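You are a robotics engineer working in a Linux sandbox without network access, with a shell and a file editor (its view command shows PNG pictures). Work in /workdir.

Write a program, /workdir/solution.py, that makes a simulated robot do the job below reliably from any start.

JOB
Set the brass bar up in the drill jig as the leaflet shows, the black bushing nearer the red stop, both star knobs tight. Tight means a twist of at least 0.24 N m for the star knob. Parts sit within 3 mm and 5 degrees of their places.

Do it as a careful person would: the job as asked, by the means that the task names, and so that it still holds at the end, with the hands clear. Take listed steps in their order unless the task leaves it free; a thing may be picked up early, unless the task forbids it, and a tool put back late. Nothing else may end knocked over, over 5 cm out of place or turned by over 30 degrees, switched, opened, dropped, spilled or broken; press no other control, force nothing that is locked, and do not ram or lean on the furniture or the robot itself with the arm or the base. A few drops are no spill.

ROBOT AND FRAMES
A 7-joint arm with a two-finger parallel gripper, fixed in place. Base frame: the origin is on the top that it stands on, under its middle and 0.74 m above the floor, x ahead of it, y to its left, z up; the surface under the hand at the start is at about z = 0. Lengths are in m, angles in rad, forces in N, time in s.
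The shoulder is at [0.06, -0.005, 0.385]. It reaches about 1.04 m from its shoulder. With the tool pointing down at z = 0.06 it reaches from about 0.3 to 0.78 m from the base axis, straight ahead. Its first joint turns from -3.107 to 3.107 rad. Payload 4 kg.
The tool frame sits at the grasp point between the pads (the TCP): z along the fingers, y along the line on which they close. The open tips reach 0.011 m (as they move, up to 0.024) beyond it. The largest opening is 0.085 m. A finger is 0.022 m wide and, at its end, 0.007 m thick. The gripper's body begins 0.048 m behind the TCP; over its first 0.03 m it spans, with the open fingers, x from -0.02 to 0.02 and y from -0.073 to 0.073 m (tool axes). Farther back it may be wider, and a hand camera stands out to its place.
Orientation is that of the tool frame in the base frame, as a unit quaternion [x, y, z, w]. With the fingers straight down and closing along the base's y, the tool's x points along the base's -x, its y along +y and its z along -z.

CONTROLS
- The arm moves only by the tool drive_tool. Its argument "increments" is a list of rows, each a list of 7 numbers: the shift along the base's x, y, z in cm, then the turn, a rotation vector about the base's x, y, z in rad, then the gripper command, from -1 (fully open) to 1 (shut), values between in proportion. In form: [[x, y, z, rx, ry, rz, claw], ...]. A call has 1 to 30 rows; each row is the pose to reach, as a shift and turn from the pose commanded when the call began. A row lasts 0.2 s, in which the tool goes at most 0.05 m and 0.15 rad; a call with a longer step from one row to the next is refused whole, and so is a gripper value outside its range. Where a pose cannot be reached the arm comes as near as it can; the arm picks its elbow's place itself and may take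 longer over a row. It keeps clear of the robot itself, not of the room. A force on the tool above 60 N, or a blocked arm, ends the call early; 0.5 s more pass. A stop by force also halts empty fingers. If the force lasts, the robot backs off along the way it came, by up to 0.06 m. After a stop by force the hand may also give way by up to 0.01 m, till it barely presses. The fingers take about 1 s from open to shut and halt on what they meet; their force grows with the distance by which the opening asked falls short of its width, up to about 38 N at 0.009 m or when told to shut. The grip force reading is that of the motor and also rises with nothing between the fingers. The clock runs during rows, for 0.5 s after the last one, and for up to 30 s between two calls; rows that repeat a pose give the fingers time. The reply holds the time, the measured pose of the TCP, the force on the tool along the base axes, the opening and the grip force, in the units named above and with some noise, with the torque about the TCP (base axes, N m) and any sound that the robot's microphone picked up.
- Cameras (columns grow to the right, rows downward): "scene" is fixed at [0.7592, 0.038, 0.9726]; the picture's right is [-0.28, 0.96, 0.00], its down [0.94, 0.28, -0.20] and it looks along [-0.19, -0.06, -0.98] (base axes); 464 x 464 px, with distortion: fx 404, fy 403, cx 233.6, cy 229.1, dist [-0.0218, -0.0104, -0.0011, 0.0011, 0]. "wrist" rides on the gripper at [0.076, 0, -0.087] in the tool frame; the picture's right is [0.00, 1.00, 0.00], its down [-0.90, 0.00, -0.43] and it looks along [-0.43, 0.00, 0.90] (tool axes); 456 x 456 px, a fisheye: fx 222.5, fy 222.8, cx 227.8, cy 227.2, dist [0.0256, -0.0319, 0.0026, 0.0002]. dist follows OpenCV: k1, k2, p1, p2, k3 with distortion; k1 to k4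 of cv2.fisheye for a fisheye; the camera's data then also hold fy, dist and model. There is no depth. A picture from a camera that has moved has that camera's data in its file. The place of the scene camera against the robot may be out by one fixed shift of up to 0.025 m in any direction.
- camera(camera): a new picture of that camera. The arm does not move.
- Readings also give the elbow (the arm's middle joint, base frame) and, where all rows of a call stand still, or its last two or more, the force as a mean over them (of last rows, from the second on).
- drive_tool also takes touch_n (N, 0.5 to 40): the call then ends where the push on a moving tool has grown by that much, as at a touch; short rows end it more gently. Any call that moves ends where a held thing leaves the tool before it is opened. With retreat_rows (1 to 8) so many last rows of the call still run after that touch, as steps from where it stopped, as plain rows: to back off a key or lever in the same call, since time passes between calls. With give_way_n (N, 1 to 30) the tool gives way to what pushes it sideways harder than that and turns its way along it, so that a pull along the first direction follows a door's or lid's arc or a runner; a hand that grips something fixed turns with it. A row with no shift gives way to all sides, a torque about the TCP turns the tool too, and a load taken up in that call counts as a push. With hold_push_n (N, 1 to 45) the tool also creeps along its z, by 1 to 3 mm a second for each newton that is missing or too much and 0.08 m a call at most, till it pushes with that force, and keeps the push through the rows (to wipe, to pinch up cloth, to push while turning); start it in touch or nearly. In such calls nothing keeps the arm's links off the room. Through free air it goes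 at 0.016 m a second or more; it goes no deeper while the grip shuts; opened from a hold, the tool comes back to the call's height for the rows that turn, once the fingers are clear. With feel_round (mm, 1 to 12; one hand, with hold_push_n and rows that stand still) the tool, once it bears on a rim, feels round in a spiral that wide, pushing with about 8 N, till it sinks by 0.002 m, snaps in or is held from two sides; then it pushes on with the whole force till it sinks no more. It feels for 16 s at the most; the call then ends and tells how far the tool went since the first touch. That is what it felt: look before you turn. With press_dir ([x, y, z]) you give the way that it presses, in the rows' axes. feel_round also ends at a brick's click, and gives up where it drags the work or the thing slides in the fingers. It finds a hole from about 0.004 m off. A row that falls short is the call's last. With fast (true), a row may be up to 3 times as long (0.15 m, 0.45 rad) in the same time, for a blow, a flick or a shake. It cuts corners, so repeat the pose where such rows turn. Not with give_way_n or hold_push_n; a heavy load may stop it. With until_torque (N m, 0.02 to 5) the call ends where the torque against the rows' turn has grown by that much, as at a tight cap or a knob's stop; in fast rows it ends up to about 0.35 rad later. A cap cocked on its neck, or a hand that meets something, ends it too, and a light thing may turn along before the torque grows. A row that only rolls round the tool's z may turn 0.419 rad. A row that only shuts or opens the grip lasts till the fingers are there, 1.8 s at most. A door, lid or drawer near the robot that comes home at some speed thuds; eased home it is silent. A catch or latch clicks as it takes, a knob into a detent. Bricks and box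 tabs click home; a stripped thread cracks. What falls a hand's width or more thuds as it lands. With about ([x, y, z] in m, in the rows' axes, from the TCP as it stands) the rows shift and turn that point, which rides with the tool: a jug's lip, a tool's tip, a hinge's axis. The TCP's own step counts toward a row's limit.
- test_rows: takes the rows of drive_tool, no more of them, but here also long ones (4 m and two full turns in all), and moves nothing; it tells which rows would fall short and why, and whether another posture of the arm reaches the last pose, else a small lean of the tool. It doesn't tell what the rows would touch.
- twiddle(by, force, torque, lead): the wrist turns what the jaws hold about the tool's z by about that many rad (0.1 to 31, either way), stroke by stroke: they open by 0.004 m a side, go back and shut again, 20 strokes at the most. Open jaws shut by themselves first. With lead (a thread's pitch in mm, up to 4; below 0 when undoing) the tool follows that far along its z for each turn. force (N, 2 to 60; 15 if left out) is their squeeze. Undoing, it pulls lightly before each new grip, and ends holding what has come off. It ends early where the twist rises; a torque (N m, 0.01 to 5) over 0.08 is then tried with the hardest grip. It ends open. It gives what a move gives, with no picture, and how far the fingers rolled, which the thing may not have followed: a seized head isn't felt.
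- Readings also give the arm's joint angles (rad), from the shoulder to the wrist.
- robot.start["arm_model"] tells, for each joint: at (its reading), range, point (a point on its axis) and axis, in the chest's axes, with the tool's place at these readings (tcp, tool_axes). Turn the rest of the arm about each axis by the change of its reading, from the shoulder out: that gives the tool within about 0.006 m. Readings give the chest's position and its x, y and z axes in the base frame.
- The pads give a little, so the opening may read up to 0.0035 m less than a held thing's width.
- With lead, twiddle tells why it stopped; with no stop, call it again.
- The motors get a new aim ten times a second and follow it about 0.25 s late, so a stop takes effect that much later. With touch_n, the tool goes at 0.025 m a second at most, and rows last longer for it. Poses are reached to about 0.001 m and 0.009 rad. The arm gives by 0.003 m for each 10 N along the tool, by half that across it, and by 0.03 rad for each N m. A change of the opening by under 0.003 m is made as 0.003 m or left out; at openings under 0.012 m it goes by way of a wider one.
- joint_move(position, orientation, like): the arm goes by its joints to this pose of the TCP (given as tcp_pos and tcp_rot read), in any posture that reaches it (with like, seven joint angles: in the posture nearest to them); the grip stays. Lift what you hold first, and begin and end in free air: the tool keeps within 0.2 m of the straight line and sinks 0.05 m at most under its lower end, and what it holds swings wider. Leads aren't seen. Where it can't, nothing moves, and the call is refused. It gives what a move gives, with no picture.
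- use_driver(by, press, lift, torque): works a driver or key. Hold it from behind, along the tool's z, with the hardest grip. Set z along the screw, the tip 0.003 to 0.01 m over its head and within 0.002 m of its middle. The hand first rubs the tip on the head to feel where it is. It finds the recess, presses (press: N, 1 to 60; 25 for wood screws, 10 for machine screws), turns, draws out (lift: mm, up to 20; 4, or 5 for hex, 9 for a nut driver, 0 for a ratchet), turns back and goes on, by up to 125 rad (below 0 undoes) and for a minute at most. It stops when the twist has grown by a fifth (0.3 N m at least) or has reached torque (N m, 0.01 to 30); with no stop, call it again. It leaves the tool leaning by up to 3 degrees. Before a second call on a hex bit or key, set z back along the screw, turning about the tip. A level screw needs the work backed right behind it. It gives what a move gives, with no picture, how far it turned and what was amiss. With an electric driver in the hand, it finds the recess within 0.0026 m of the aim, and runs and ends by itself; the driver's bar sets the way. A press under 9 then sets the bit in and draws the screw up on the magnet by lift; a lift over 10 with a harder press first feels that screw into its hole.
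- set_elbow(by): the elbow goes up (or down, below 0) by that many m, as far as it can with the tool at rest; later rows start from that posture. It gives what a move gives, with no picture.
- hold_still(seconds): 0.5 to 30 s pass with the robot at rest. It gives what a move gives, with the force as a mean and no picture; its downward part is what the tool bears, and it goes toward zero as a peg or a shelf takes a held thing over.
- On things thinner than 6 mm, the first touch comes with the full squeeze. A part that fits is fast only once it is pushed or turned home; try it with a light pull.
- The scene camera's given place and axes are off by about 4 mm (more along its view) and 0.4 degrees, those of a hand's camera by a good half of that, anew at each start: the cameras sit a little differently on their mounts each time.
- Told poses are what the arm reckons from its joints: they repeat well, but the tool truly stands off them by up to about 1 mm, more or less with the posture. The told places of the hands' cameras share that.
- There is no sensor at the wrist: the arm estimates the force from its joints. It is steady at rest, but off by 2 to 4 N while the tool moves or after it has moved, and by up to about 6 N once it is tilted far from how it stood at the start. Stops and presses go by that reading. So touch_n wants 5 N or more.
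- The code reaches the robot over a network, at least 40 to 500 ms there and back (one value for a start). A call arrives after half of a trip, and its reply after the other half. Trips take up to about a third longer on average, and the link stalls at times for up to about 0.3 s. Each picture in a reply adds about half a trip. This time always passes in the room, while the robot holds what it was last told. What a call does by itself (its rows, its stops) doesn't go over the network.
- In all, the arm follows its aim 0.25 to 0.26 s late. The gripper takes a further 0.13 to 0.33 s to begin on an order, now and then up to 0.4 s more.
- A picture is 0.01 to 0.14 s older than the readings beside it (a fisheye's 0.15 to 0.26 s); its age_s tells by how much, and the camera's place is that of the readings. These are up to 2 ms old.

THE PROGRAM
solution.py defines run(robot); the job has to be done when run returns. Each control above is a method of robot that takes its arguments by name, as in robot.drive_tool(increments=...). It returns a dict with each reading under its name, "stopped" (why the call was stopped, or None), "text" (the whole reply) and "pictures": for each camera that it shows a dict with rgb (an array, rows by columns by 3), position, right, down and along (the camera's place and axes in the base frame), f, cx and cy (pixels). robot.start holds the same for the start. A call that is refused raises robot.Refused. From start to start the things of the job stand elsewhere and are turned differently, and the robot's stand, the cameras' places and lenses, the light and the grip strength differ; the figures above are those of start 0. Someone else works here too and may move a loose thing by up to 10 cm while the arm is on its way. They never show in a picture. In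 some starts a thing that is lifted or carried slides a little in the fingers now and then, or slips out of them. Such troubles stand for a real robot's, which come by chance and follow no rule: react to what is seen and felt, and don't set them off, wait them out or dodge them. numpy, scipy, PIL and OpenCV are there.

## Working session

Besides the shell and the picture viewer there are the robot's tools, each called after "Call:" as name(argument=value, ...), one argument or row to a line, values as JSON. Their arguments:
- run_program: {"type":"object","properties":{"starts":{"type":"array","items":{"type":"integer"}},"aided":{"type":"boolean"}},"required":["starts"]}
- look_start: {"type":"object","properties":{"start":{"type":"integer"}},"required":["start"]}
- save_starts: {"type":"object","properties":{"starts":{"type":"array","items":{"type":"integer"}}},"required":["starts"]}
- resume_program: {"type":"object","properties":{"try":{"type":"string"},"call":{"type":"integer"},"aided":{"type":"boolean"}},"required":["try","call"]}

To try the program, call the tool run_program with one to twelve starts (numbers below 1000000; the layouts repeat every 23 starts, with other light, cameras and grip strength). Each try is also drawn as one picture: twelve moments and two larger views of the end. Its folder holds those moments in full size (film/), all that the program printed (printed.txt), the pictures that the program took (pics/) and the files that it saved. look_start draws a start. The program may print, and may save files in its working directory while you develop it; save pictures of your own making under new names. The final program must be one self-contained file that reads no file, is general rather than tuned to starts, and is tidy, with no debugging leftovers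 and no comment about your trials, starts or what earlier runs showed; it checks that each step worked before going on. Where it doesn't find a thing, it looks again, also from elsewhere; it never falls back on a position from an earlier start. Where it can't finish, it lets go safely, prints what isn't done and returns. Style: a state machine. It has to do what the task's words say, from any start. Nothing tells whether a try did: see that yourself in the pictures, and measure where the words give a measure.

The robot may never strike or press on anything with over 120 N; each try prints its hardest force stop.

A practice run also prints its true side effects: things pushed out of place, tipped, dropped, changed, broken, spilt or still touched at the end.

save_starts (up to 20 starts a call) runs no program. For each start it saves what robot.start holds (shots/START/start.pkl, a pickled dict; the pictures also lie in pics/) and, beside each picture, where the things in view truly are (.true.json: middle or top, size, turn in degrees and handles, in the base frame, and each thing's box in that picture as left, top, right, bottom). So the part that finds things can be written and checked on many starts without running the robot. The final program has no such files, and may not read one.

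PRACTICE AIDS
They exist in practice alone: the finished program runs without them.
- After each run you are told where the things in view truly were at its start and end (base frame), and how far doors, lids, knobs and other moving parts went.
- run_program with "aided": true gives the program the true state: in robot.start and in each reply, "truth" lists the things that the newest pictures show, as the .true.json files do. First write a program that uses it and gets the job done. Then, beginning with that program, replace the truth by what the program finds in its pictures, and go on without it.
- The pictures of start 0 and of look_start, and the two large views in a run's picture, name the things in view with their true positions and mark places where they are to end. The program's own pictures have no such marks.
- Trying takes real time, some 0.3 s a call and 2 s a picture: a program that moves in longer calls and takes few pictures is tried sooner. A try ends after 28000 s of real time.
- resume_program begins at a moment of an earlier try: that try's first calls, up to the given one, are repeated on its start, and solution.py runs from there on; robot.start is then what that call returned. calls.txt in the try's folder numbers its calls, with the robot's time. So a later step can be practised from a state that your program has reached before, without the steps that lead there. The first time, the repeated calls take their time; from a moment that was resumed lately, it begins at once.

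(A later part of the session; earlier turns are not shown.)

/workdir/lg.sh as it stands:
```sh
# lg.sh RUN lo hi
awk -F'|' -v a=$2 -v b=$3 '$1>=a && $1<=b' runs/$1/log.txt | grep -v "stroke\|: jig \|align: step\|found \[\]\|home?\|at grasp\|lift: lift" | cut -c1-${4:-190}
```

```bash
cd /workdir; grep "survey: found" runs/026_start156/log.txt | cut -c1-700; sh lg.sh 026_start156 195 300 220 | head -24; echo; sh lg.sh 026_start154 185 330 200 | grep -v "held\|down" | head -24
```

```text
49|87 survey: found [('bushi', 0.66, 0.77, 'T[-1.3  0.1 -0.5]/0'), ('brass', 0.54, 0.58, 'T[-1.1  0.2  1. ]/0'), ('star ', 0.44, 0.45, 'T[-0.5  0.5  0. ]/0'), ('star ', 0.45, 0.45, 'T[-1.1 -0.  -0.4]/0'), ('star ', 0.2, 0.17, 'T[-552.9  225.1    1.5]/0'), ('vee b', 0.45, 0.44, 'T[-0.7  0.5 -0.1]/0'), ('black', 0.49, 0.31, 'T[-0.8 -0.4 -1.1]/0'), ('gold ', 0.45, 0.43, 'T[-1.  -0.9 -0.6]/0')]
199|418 align: held [-0.  -0.5 -0.  -0.4  0.  -2.3] 0.34 0.0196 T[ 0.1 -0.2  0.2]/1
202|422 align: held [-0.2 -0.5 -0.  -0.2  1.6 -1.4] 0.33 0.0196 T[0.  0.1 0.2]/1
204|429 insert: down [0. 0. 0.] [-0.3  0.3  0.5 -0.  -1.6  4.4] [-0.6 -0.9 -1.3] stopped in row 24: t 0.0196
213|441 check_seat: seated 0.48 0.49 T[-1.  -0.2 -0.1]/1
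213|441 choose: == bushing plate
220|452 inspect: inspect bushing plate [205.  -47.7   5.8] [-0.  -0.   9.1] 0.7 0.81 T[-0.9 -0.1 -0.5]/0
220|452 inspect: found [('star ', 0.28, 0.17, 'T[-118.4   76.8    6.5]/0')]
223|485 drag: drag [24.  0.  0.] [-0.  -0.1  0.5  2.  -2.   4. ] [-0.7 -1.   1.8] stopped in row 20: the force o
225|488 drag: dragged [23.7 -1.2  0.6  0.   0.   4. ] [-4.9 -1.3  6.8] None
233|500 inspect: inspect bushing plate [205.1 -47.7   5.8] [-0.  -0.   9.1] 0.63 0.74 T[-0.7 -0.  -0.5]/0
236|524 drag: drag [24.  0.  0.] [ 0.3 -0.2  0.5  2.  -2.   4. ] [0.5 0.4 0.9] stopped in row 20: the force o
238|528 drag: dragged [24.1 -1.2  0.8  0.   0.   4. ] [-4.5 -1.   6.3] None
246|539 inspect: inspect bushing plate [205.2 -47.6   5.8] [-0.  -0.   9.1] 0.64 0.75 T[-0.7 -0.  -0.5]/0
249|564 drag: drag [24.  0.  0.] [0.1 0.2 0.5 2.  0.  4. ] [0.  0.1 0.7] stopped in row 20: the force o
251|567 drag: dragged [23.7 -0.7  0.8  0.   0.   4. ] [-2.8 -1.2  6. ] None
259|579 inspect: inspect bushing plate [205.2 -47.5   5.8] [-0.  -0.   9.1] 0.66 0.76 T[-0.7  0.1 -0.5]/0
262|605 drag: drag [24.  0.  0.] [ 0.5 -0.5  0.5  2.   0.   4. ] [ 0.  -1.   0.5] stopped in row 20: the force o
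264|608 drag: dragged [24.1 -0.7  0.6  2.   2.   4. ] [-2.9 -1.4  6.8] None
272|621 inspect: inspect bushing plate [205.3 -47.6   5.8] [-0.  -0.   9.1] 0.66 0.76 T[-0.6  0.1 -0.5]/0
275|649 drag: drag [24.  0.  0.] [ 0.2 -0.2  0.8  2.   0.   4. ] [-1.4  0.3  0.5] stopped in row 20: the force o
277|653 drag: dragged [23.8 -0.5  0.5  2.   2.   4. ] [-3.9 -0.5  5.9] None
285|665 inspect: inspect bushing plate [205.3 -47.7   5.8] [-0.  -0.   9.1] 0.6 0.7 T[-0.6 -0.1 -0.5]/0
288|698 drag: drag [24.  0.  0.] [ 0.3 -0.2  0.8  4.   0.   4. ] [-0.4 -1.   0.6] stopped in row 20: the force o
290|702 drag: dragged [23.6 -1.3  0.6  0.   0.   2. ] [-4.1 -2.2  5.2] None

198|427 check_seat: seated 0.52 0.52 T[-0.4  1.1  0.5]/0
198|427 choose: == bushing plate
205|437 inspect: inspect bushing plate [ 163.8 -113.5   -0. ] [ -0.   0. -21.] 0.25 0.17 T[-21.3  47.7  -0.2]/0
205|437 inspect: found [('bushi', 0.34, 0.33, 'T[  7.  -16.   -0.2]/0')]
205|437 inspect: TROUBLE the bushing plate is not where it seemed to be
211|467 inspect: inspect bushing plate [ 145.1 -162.     0. ] [ -0.    0.  -21.2] 0.74 0.87 T[-0.2  0.2 -0.2]/0
211|467 inspect: found [('black', 0.35, 0.17, 'T[-121.6  -78.6    8.6]/90')]
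211|467 inspect: TROUBLE the bushing plate is not where it seemed to be
217|490 inspect: inspect bushing plate [ 145.  -162.1    0. ] [ -0.    0.  -21.2] 0.76 0.88 T[-0.2  0.1 -0.2]/0
237|540 survey: found [('bushi', 0.69, 0.82, 'T[-0.4  0.2 -0.2]/0'), ('black', 0.41, 0.35, 'T[-0.1  0.8 -0. ]/90'), ('star ', 0.5, 0.5, 'T[-0.3  0.9 -0. ]/0'), ('star ', 0.53, 0.46, 'T[-0.8  0.8 -0. ]
249|595 inspect: inspect bushing plate [ 145.3 -162.1    0. ] [ -0.    0.  -21.2] 0.66 0.79 T[ 0.   0.3 -0.2]/0
249|595 plan_grasp: plan 0.28 direct open 0.076 tilts [0. 0.] grip [ 0.   0.  10.9] [  0.  -0. -90.]
253|614 pick: hover [-0.4 -0.2  0.  -0.2 -0.1  0.3] 0.63
255|618 pick: closed 0.0581 32.4 [-0.1  1.2  1.4]
265|632 inspect: inspect bushing plate [ 144.3 -160.7    0.1] [ -0.    0.  -18.9] 0.69 0.82 T[ 0.3  0.6 -0.2]/0
265|632 plan_grasp: plan 0.26 direct open 0.076 tilts [0. 0.] grip [ 0.   0.  10.9] [  0.  -0. -90.]
269|646 pick: hover [0.1 0.5 0.  0.2 0.1 0.1] 0.64
271|651 pick: closed 0.0581 32.4 [-0.3  0.4 -0.2]
291|682 check_seat: seated 0.6 0.6 T[-0.   1.  -0.3]/0
291|682 choose: == black bushing
297|694 inspect: inspect black drill bushing [274.1 -96.2  10.1] [ 69.2  69.3 -69.3] 0.45 0.37 T[ 0.4  0.9 -0. ]/90
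297|694 plan_grasp: plan 1.35 [ -60.  -200.    -0.7] [ -0.    0.  -45.1] open 0.038 tilts [30. 60.] grip [-13.9   0.   28.6] [  0. 120.   0.]
303|713 pick: hover [-0.   0.2 -0.  -0.  -0.   0.2] 0.41
305|717 pick: closed 0.0197 32.9 [ 1.  -0.  -0.9]
```

```bash
cd /workdir && awk -F'|' '$1>=70 && $1<=215' runs/026_start152/log.txt | grep -v ": jig\|found \[\]\|home?" | cut -c1-150 | head -64; grep -h "slid" runs/026*/log.txt | cut -c1-120
```

```text
70|215 carry: TROUBLE a move was stopped: the held thing left the tool; the commanded pose is now the measured one
80|257 inspect: inspect vee block [-178.8  -68.6    4.8] [-31.2   3.4 166.6] 0.33 0.28 T[-0.3  0.1  0.3]/21
80|257 inspect: found [('vee b', 0.36, 0.29, 'T[ 0.1 -0.2 -0.1]/90')]
86|280 inspect: inspect vee block [-270.6   42.    12.4] [ 102.5   39.9 -102.4] 0.41 0.4 T[ 0.   0.4 -0.1]/90
86|280 plan_grasp: plan 2.05 direct open 0.062 tilts [60. 30.] grip [ 9.5  0.  36.4] [  -0. -150.   -0.]
91|295 pick: hover [-0.7 -0.3 -0.   0.1 -0.1  4.8] 0.37
92|298 pick: at grasp [-0.3  0.4  0.2 -1.4 -0.6 -5.5] None [0.3 0.2 1.6]
93|300 pick: closed 0.0441 28.7 [0.1 0.1 1.7]
94|302 lift: lift 0.0441 [1.1 0.3 3.8] None
99|316 align: held [-0.1  0.6 -0.   0.1  0.1 -0. ] 0.12 0.0441 T[21.  -1.1 -4.3]/0
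99|316 align: step [  0.4   1.2 -22.3  -3.9   4.1   2.1]
102|319 align: held [-0.1  0.7 -0.   0.2 -0.1 -0.4] 0.02 0.0441 T[21.3 -0.8 -5.1]/4
102|319 align: step [  0.2   1.1 -15.5  -4.2   3.9   1.8]
105|322 align: held [-0.1  0.7 -0.   0.3 -0.  -0.5] 0.04 0.0441 T[21.4 -1.3 -5.6]/9
105|322 align: step [  0.1   1.6 -14.9  -4.3   0.1   1.5]
108|326 align: held [-0.1  0.4 -0.   0.1 -0.  -0.1] 0.02 0.0441 T[21.3 -0.9 -6.2]/11
108|326 align: step [  0.1   0.1 -14.4  -3.9  -1.8   1.9]
111|329 align: held [-0.1  0.3 -0.   0.1  0.  -0.1] 0.02 0.0441 T[21.4 -0.7 -7.5]/13
111|329 align: step [  0.   -0.  -14.1  -3.8   0.3   1.1]
112|330 align: TROUBLE the vee block does not come to rest over its seat
116|335 align: held [-0.3  0.5 -0.1  0.1  0.2  0.1] 0.08 0.0441 T[21.4 -1.4 -8.6]/20
116|335 align: step [ -0.   -0.4 -21.9  -4.2  -1.5  -0.5]
119|338 align: held [-0.1  0.6 -0.   0.3 -0.1 -0.3] 0.03 0.0441 T[ 21.5  -1.7 -10.1]/22
119|338 align: step [ -0.1  -0.1 -13.4  -4.    0.1   1.3]
122|341 align: held [-0.1  0.3 -0.   0.2  0.  -0. ] 0.04 0.0441 T[ 21.6  -1.3 -11.7]/29
122|341 align: step [ -0.   -0.5 -12.8  -3.8   0.2   1.8]
125|344 align: held [-0.1  0.4 -0.   0.2  0.1 -0.1] 0.04 0.0441 T[ 21.7  -0.6 -12.8]/32
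125|344 align: step [ -0.3  -0.3 -11.7  -3.8   0.3   0.9]
128|347 align: held [-0.2 -0.2 -0.1 -0.   0.1  0.1] 0.04 0.0441 T[ 21.6  -0.2 -13.2]/34
128|347 align: step [ -0.1  -0.7 -11.2  -5.4  -2.2   2. ]
129|349 align: TROUBLE the vee block does not come to rest over its seat
132|356 carry: TROUBLE a move was stopped: the held thing left the tool; the commanded pose is now the measured one
159|429 compare: changes ['0.37 0.22 T[-0.3 -0.1 -0.1]/0', '0.37 0.22 T[-0.3 -0.1 -0.1]/0']
166|480 inspect: inspect vee block [-179.   -68.5    4.3] [-30.1   2.8 166.6] 0.34 0.3 T[-0.3  0.1 -0.2]/21
166|480 plan_grasp: plan 0.24 direct open 0.062 tilts [10.5 10. ] grip [ 3.3  0.  31.6] [  -0. -170.   -0.]
170|496 pick: hover [-0.  -0.3 -0.  -0.   0.  -1.3] 0.23
171|499 pick: at grasp [ 0.2 -0.5  0.2 -1.3 -4.1  3.2] None [ 2.  -0.5  0.9]
172|501 pick: closed 0.0441 28.8 [ 2.1 -0.4  1. ]
173|503 lift: lift 0.0441 [ 1.9 -1.3 -1.2] None
179|514 align: held [ 0.4  0.5  0.1  1.1 -0.5 -1.3] 0.35 0.0441 T[-0.7  0.2 -0.2]/1
179|514 align: step [ -0.4  -0.1 -21.2   1.3  -4.6   6.9]
182|517 align: held [ 0.5  0.1  0.1  0.2 -0.6 -0. ] 0.31 0.0441 T[0.4 0.2 0.5]/1
182|517 align: step [-0.4 -0.2  0.1  1.5  1.3 -3. ]
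184|522 insert: down [0. 0. 0.] [-0.3  0.8  0.6 -5.7 -1.3  1.4] [ 1.2 -0.5 -1.6] stopped in row 12: t 0.0441
193|534 check_seat: seated 0.47 0.47 T[-0.3  0.4 -0.4]/0
193|534 choose: == vee block by the pin
199|544 inspect: inspect vee block [-226.3 -168.6    0.3] [  0.   -0.1 136.1] 0.39 0.36 T[-0.4 -0.1 -0.1]/0
199|544 plan_grasp: plan 0.07 direct open 0.062 tilts [0. 0.] grip [ 0.   0.  31.9] [  0. 180.   0.]
203|552 pick: hover [-0.1 -0.2 -0.   0.   0.1 -1.5] 0.41
204|555 pick: at grasp [-0.1  0.3 -0.4 -0.8 -1.9  3. ] None [ 0.8 -1.2 -0.1]
205|557 pick: closed 0.0441 28.2 [ 0.9 -1.1  0.1]
206|558 lift: lift 0.0441 [ 2.  -1.6 -0.5] None
211|566 align: held [ 0.1 -0.3  0.1  0.4  0.1 -0.3] 0.3 0.0441 T[ 0.2  0.2 -0.2]/0
211|566 align: step [ -0.3  -0.1 -22.2  -0.1  -1.9   6.3]
214|570 align: slid [-0.4  0.2 -3.4  0.7  0.1  0.8] 0.09 0.31
214|570 align: held [0. 0. 0. 0. 0. 0.] 0.09 0.0441 T[0.4 0.2 0. ]/1
214|570 align: step [ 0.3 -0.2  3.6 -0.3 -2.1 -2.1]
214|570 align: slid [-0.4  0.2 -3.4  0.7  0.1  0.8] 0.09 0.31
115|278 align: slid [ -0.3   0.4 -20.5  -0.9   0.6   0.3] 0.05 0.27
88|242 align: slid [ -0.1   0.1 -15.5   1.3   0.    0.2] 0.05 0.34
```

```bash
cd /workdir && ls && wc -l src/*.py && cat mk.sh && cat src/00_head.py src/10_geometry.py src/20_things.py
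```

```text
c1.py
c2.py
cal10.npy
core0.py
crop.py
dev_aided.py
dev_collect.py
dev_drop.py
dev_rev.py
dev_run.py
dv.py
e.py
ed1.py
ed2.py
h1.py
h10.py
h2.py
h3.py
h4.pkl
h4.py
h5.py
h6.py
h7.py
h8.py
h9.py
held.pkl
k1.py
kin0.py
lab.py
lg.sh
lib0.py
m1.py
m2.py
m3.py
m4.py
meas.py
mk.sh
mont.py
o.png
p1.py
pics
r0.py
r1.py
r2.pkl
r2.py
r3.py
r4.py
r5.py
r6.py
r7.py
r8.py
rect.py
reg.pkl
runs
shots
sl.py
sl2.py
slides.py
solution.py
src
src_018
src_022
src_024
src_026
st.py
start0
t1.py
t2.py
t3.py
t4.py
t5.py
t6.py
t7.py
t8.py
tr.py
tw.py
u1.py
u10.py
u2.py
u3.py
u4.py
u5.py
u6.py
u7.py
u8.py
u9.py
v
v1.py
v2.py
v3.py
v4.py
v5.py
     6 src/00_head.py
   218 src/10_geometry.py
    89 src/20_things.py
   178 src/25_kinds.py
   224 src/30_vision.py
   229 src/35_finding.py
   269 src/40_arm.py
   188 src/50_plan.py
   172 src/55_site.py
   637 src/60_job.py
  2210 total
cd /workdir && cat src/[0-9]*.py ${1:-dev_run.py} > solution.py && python -c "import solution" && wc -l solution.py
"""Sets the brass bar up in the drill jig, in the order that the leaflet shows.

Things are found by laying their edges over the wrist camera's pictures. Grasps and paths are
checked against a model of the arm, the hand and what stands on the bench. Lengths are in m,
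except where a shape is written down, which is in mm.
"""
from dataclasses import dataclass, replace
from functools import cached_property
from itertools import product

import cv2
import numpy as np
from scipy.spatial import KDTree
from scipy.spatial.transform import Rotation

MM = 0.001
EX, EY, EZ = np.eye(3)


# ---------------------------------------------------------------- poses and shapes

def unit(v):
    return v / (np.linalg.norm(v, axis=-1, keepdims=True) + 1e-12)


def turn(vector):
    """Rotation matrix of a rotation vector."""
    return cv2.Rodrigues(np.asarray(vector, float))[0]


def turn_vector(matrix):
    return Rotation.from_matrix(matrix).as_rotvec()


def pose(position=(0, 0, 0), rotation=None):
    result = np.eye(4)
    result[:3, 3] = position
    if rotation is not None:
        result[:3, :3] = rotation
    return result


def flat_pose(x, y, z, yaw):
    return pose((x, y, z), turn(yaw * EZ))


def inverse(p):
    return pose(-p[:3, :3].T @ p[:3, 3], p[:3, :3].T)


def apply(p, points):
    return np.asarray(points) @ p[:3, :3].T + p[:3, 3]


def shifted(p, by):
    return pose(p[:3, 3] + by, p[:3, :3])


def nudged(p, step):
    """The pose shifted by step[:3] and turned by step[3:] about its own origin."""
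    return pose(p[:3, 3] + step[:3], turn(step[3:]) @ p[:3, :3])


def difference(a, b):
    """The step that nudges pose b into pose a."""
    return np.r_[a[:3, 3] - b[:3, 3], turn_vector(a[:3, :3] @ b[:3, :3].T)]


def angle_between(a, b):
    return np.arccos(np.clip(unit(a) @ unit(b), -1, 1))


def circle(count, phase=0.0):
    angles = phase + np.arange(count) * 2 * np.pi / count
    return np.c_[np.cos(angles), np.sin(angles), np.zeros(count)]


class Solids:
    """A set of convex solids, each given by its bounding planes (normal, offset)."""

    def __init__(self, solids=()):
        self.solids = list(solids)
        self.planes = np.vstack(self.solids) if self.solids else np.zeros((0, 4))
        self.starts = np.cumsum([0] + [len(s) for s in self.solids[:-1]])

    def __add__(self, other):
        return Solids(self.solids + other.solids)

    def at(self, p):
        normals = self.planes[:, :3] @ p[:3, :3].T
        planes = np.c_[normals, self.planes[:, 3] + normals @ p[:3, 3]]
        return Solids(np.split(planes, self.starts[1:]))

    def grown(self, by):
        return Solids([solid + (0, 0, 0, by) for solid in self.solids])

    def distance(self, points):
        """Distance of each point from the nearest solid; below zero inside."""
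        heights = self.planes[:, :3] @ points.T - self.planes[:, 3:]
        return np.maximum.reduceat(heights, self.starts).min(axis=0)

    def gap(self, points):
        """The least distance of any of the points."""
        low, high = points.min(axis=0), points.max(axis=0)
        normals, offsets = self.planes[:, :3], self.planes[:, 3]
        bounds = np.maximum.reduceat(np.minimum(normals * low, normals * high).sum(axis=1) - offsets,
                                     self.starts)
        least = np.inf
        for i in bounds.argsort():
            if bounds[i] >= least:
                break
            solid = self.solids[i]
            least = min(least, (solid[:, :3] @ points.T - solid[:, 3:]).max(axis=0).min())
        return least

    def tops(self, points):
        """The height of the highest solid over or under each point, and 0 where there is none."""
        rise = self.planes[:, 2:3]
        reach = (self.planes[:, 3:] - self.planes[:, :2] @ points[:, :2].T) / np.where(rise, rise, 1e-9)
        top = np.minimum.reduceat(np.where(rise >= 0, reach, np.inf), self.starts)
        bottom = np.maximum.reduceat(np.where(rise < 0, reach, -1.0), self.starts)
        return np.where(top > bottom, top, 0).max(axis=0, initial=0)

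    def hide(self, points, eye, slack=0.3 * MM):
        """Which points are hidden from the eye."""
        if not self.solids or not len(points):
            return np.zeros(len(points), bool)
        if len(points) > 600:
            return np.concatenate([self.hide(some, eye, slack)
                                   for some in np.array_split(points, len(points) // 300)])
        height = self.planes[:, :3] @ points.T - self.planes[:, 3:] + slack
        rate = self.planes[:, :3] @ (eye - points).T
        crossing = -height / np.where(np.abs(rate) < 1e-12, 1e-12, rate)
        enter = np.maximum.reduceat(np.where(rate < 0, crossing, 0.0), self.starts)
        leave = np.minimum.reduceat(np.where(rate >= 0, crossing, 1.0), self.starts)
        return ((np.maximum(enter, 0) < np.minimum(leave, 1))).any(axis=0)


NO_SOLIDS = Solids()


class Shape:
    """A rigid thing: its solids, and points along the edges that a camera can see of it.

    Sizes are handed over in mm. Round pieces stand along the shape's z axis.
    """

    def __init__(self, spacing=2.0):
        self.spacing = spacing
        self.body = Solids()
        self.points = np.zeros((0, 3))
        self.tangents = np.zeros((0, 3))
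        self.flanks = np.zeros((0, 5))      # a point of a cylinder's axis, its radius, the side
        self.hulls = []                     # the corners of each solid

    @cached_property
    def corners(self):
        return np.vstack(self.hulls)

    def _count(self, length):
        return max(1, int(length / self.spacing + 0.37))

    def _edges(self, points, tangents):
        self.points = np.vstack([self.points, points * MM])
        self.tangents = np.vstack([self.tangents, np.broadcast_to(tangents, points.shape)])

    def line(self, a, b):
        a, b = np.array(a, float), np.array(b, float)
        count = self._count(np.linalg.norm(b - a))
        self._edges(a + np.outer((np.arange(count) + 0.5) / count, b - a), unit(b - a))
        return self

    def outline(self, corners):
        for a, b in zip(corners, np.roll(corners, -1, axis=0)):
            self.line(a, b)
        return self

    def ring(self, x, y, z, radius):
        spokes = circle(max(8, self._count(2 * np.pi * radius)))
        self._edges(spokes * radius + (x, y, z), np.cross(EZ, spokes))
        return self

    def prism(self, face, along, edges=True):
        """A convex face swept along a vector."""
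        face, along = np.array(face, float), np.array(along, float)
        middle = face.mean(axis=0) + along / 2
        cap = unit(np.cross(face[1] - face[0], face[2] - face[1]))
        normals = np.vstack([unit(np.cross(np.roll(face, -1, axis=0) - face, along)), cap, cap])
        anchors = np.vstack([face, face[0], face[0] + along])
        normals *= np.sign(((anchors - middle) * normals).sum(axis=1))[:, None]
        self.body += Solids([np.c_[normals, (normals * anchors).sum(axis=1) * MM]])
        self.hulls.append(np.vstack([face, face + along]) * MM)
        if edges:
            self.outline(face).outline(face + along)
            for corner in face:
                self.line(corner, corner + along)
        return self

    def box(self, x0, x1, y0, y1, z0, z1, edges=True):
        face = [(x0, y0, z0), (x1, y0, z0), (x1, y1, z0), (x0, y1, z0)]
        return self.prism(face, (0, 0, z1 - z0), edges)

    def flank(self, x, y, radius, z0, z1):
        """The two lines along which a round face turns out of sight."""
        count = self._count(z1 - z0)
        rows = [(x * MM, y * MM, (z0 + (z1 - z0) * (i + 0.5) / count) * MM, radius * MM, side)
                for i in range(count) for side in (-1, 1)]
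        self.flanks = np.vstack([self.flanks, rows])
        return self

    def cylinder(self, x, y, radius, z0, z1, edges=True):
        self.prism(circle(12) * radius + (x, y, z0), (0, 0, z1 - z0), edges=False)
        if edges:
            self.ring(x, y, z0, radius).ring(x, y, z1, radius).flank(x, y, radius, z0, z1)
        return self

    def contour(self, eye):
        """Edge points and tangents for an eye given in the shape's frame, hidden ones too."""
        axis, radius, side = self.flanks[:, :3], self.flanks[:, 3:4], self.flanks[:, 4:]
        toward = (eye - axis) * (1, 1, 0)
        lean = np.minimum(radius / (np.linalg.norm(toward, axis=1, keepdims=True) + 1e-9), 1)
        out = lean * unit(toward) + side * np.sqrt(1 - lean ** 2) * np.cross(EZ, unit(toward))
        return (np.vstack([self.points, axis + radius * out]),
                np.vstack([self.tangents, np.tile(EZ, (len(axis), 1))]))


# ---------------------------------------------------------------- the things on the bench
# The jig's frame lies on the bench top under the middle of the jig base; the red stop is at -x.

BOARD_TOP, BASE_TOP, DOWEL_TOP, POST_TOP, PLATE_TOP, STUD_TOP = 6, 26, 33, 65, 75, 84
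BOARD = (-170, 430, -82, 168)
RACK = (378, 412, -41, 104, BOARD_TOP, 16)
PIN_SOCKET = (395, 83)


def jig_shape(spacing):
    shape = Shape(spacing).box(-88, 88, -54.9, 54.9, BOARD_TOP + 1, BASE_TOP - 0.3)
    shape.box(-80, -62.1, -13.7, 13.7, BASE_TOP, 59).ring(66.6, 0, BASE_TOP - 0.3, 5.2)
    for side in (-1, 1):
        shape.cylinder(0, 38 * side, 7.8, BASE_TOP, POST_TOP - 0.5)
        shape.cylinder(0, 38 * side, 3.8, POST_TOP, STUD_TOP - 1.8)
        for x in (-45, 45):
            shape.cylinder(x, 14 * side, 2.4, BASE_TOP, DOWEL_TOP)
    return shape


def board_shape(spacing):
    x0, x1, y0, y1 = BOARD
    shape = Shape(spacing).box(*BOARD, 0, BOARD_TOP, edges=False).box(*RACK)
    shape.outline([(x, y, BOARD_TOP) for x, y in ((x0, y0), (x1, y0), (x1, y1), (x0, y1))])
    for x in (-35, 35):
        shape.box(x - 5, x + 5, 105, 145, BOARD_TOP, 21, edges=False)
    return shape


def leaflet_shape():
    """The leaflet leans on a rest. The space behind it is kept out of as well."""
    shape = Shape(12).prism([(-210, -99.9, 0), (-210, 97, 0), (-210, 50, 259)], (420, 0, 0), False)
    shape.box(-350, 500, 110, 600, 0, 260, edges=False)
    return shape.outline([(-210, -97, 5), (210, -97, 5), (210, 50, 259), (-210, 50, 259)])


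def tub_shape():
    shape = Shape(10).box(-133.5, 133.5, -148.5, 148.5, 0, 99, edges=False)
    for side in (-1, 1):
        shape.line((133.5 * side, -125, 99), (133.5 * side, 125, 99))
        shape.line((-110, 148.5 * side, 99), (110, 148.5 * side, 99))
    return shape


def vee_shape():
    shape = Shape()
    for side in (-1, 1):
        half = [(0, 0), (21.9 * side, 0), (21.9 * side, 29.8), (16 * side, 29.8), (0, 13.8)]
        shape.prism([(-11.9, y, z) for y, z in half], (23.8, 0, 0), edges=False)
    profile = [(-21.9, 0), (21.9, 0), (21.9, 29.8), (16, 29.8), (0, 13.8), (-16, 29.8), (-21.9, 29.8)]
    for x in (-11.85, 11.85):
        shape.outline([(x, y, z) for y, z in profile])
    for y, z in profile:
        shape.line((-11.9, y, z), (11.9, y, z))
    return shape


def plate_shape():
    shape = Shape(3).box(-28.85, 28.85, -51.9, 51.9, 0.2, 9.8)
    for z in (0.2, 9.8):
        for side in (-1, 1):
            shape.ring(15 * side, 0, z, 7.15).ring(0, 38 * side, z, 4.35)
    return shape


def bushing_shape(bore):
    return Shape(1.5).cylinder(0, 0, 6.7, 1, 10).cylinder(0, 0, 9.95, 10, 21.8).ring(0, 0, 21.8, bore)


def knob_shape():
    """The head shows six lobes and a chamfer, but bears on things like a cylinder."""
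    shape = Shape().cylinder(0, 0, 9.6, 0, 14).cylinder(0, 0, 15.2, 14, 24.3, edges=False)
    rim = circle(48) * (16 - 0.95 * np.cos(np.arange(48) * np.pi / 4))[:, None]
    shape.outline(rim + (0, 0, 14)).outline(rim + (0, 0, 24.3))
    for x, y, _ in 12 * circle(6, np.pi / 6):
        shape.flank(x, y, 5, 14, 24.3)
    shape.hulls += [(16 * circle(12) + (0, 0, z)) * MM for z in (14, 26)]
    return shape


JIG, COARSE_JIG = jig_shape(2.5), jig_shape(8)
KIT_BOARD = board_shape(10)
LABEL = Shape().box(70, 190, -77, -63, 0, BOARD_TOP + 10, False).body
LEAFLET, TUB = leaflet_shape(), tub_shape()
BENCH = Solids([np.array([[0.0, 0.0, 1.0, 0.0]])])
STAND = (Shape().box(-95, 122, -131, 218, 66, 102, False).cylinder(0, 0, 100, 0, 66, False)
         .cylinder(60, 0, 50, 100, 330, False).cylinder(-50, 180, 45, 100, 900, False).body)
```

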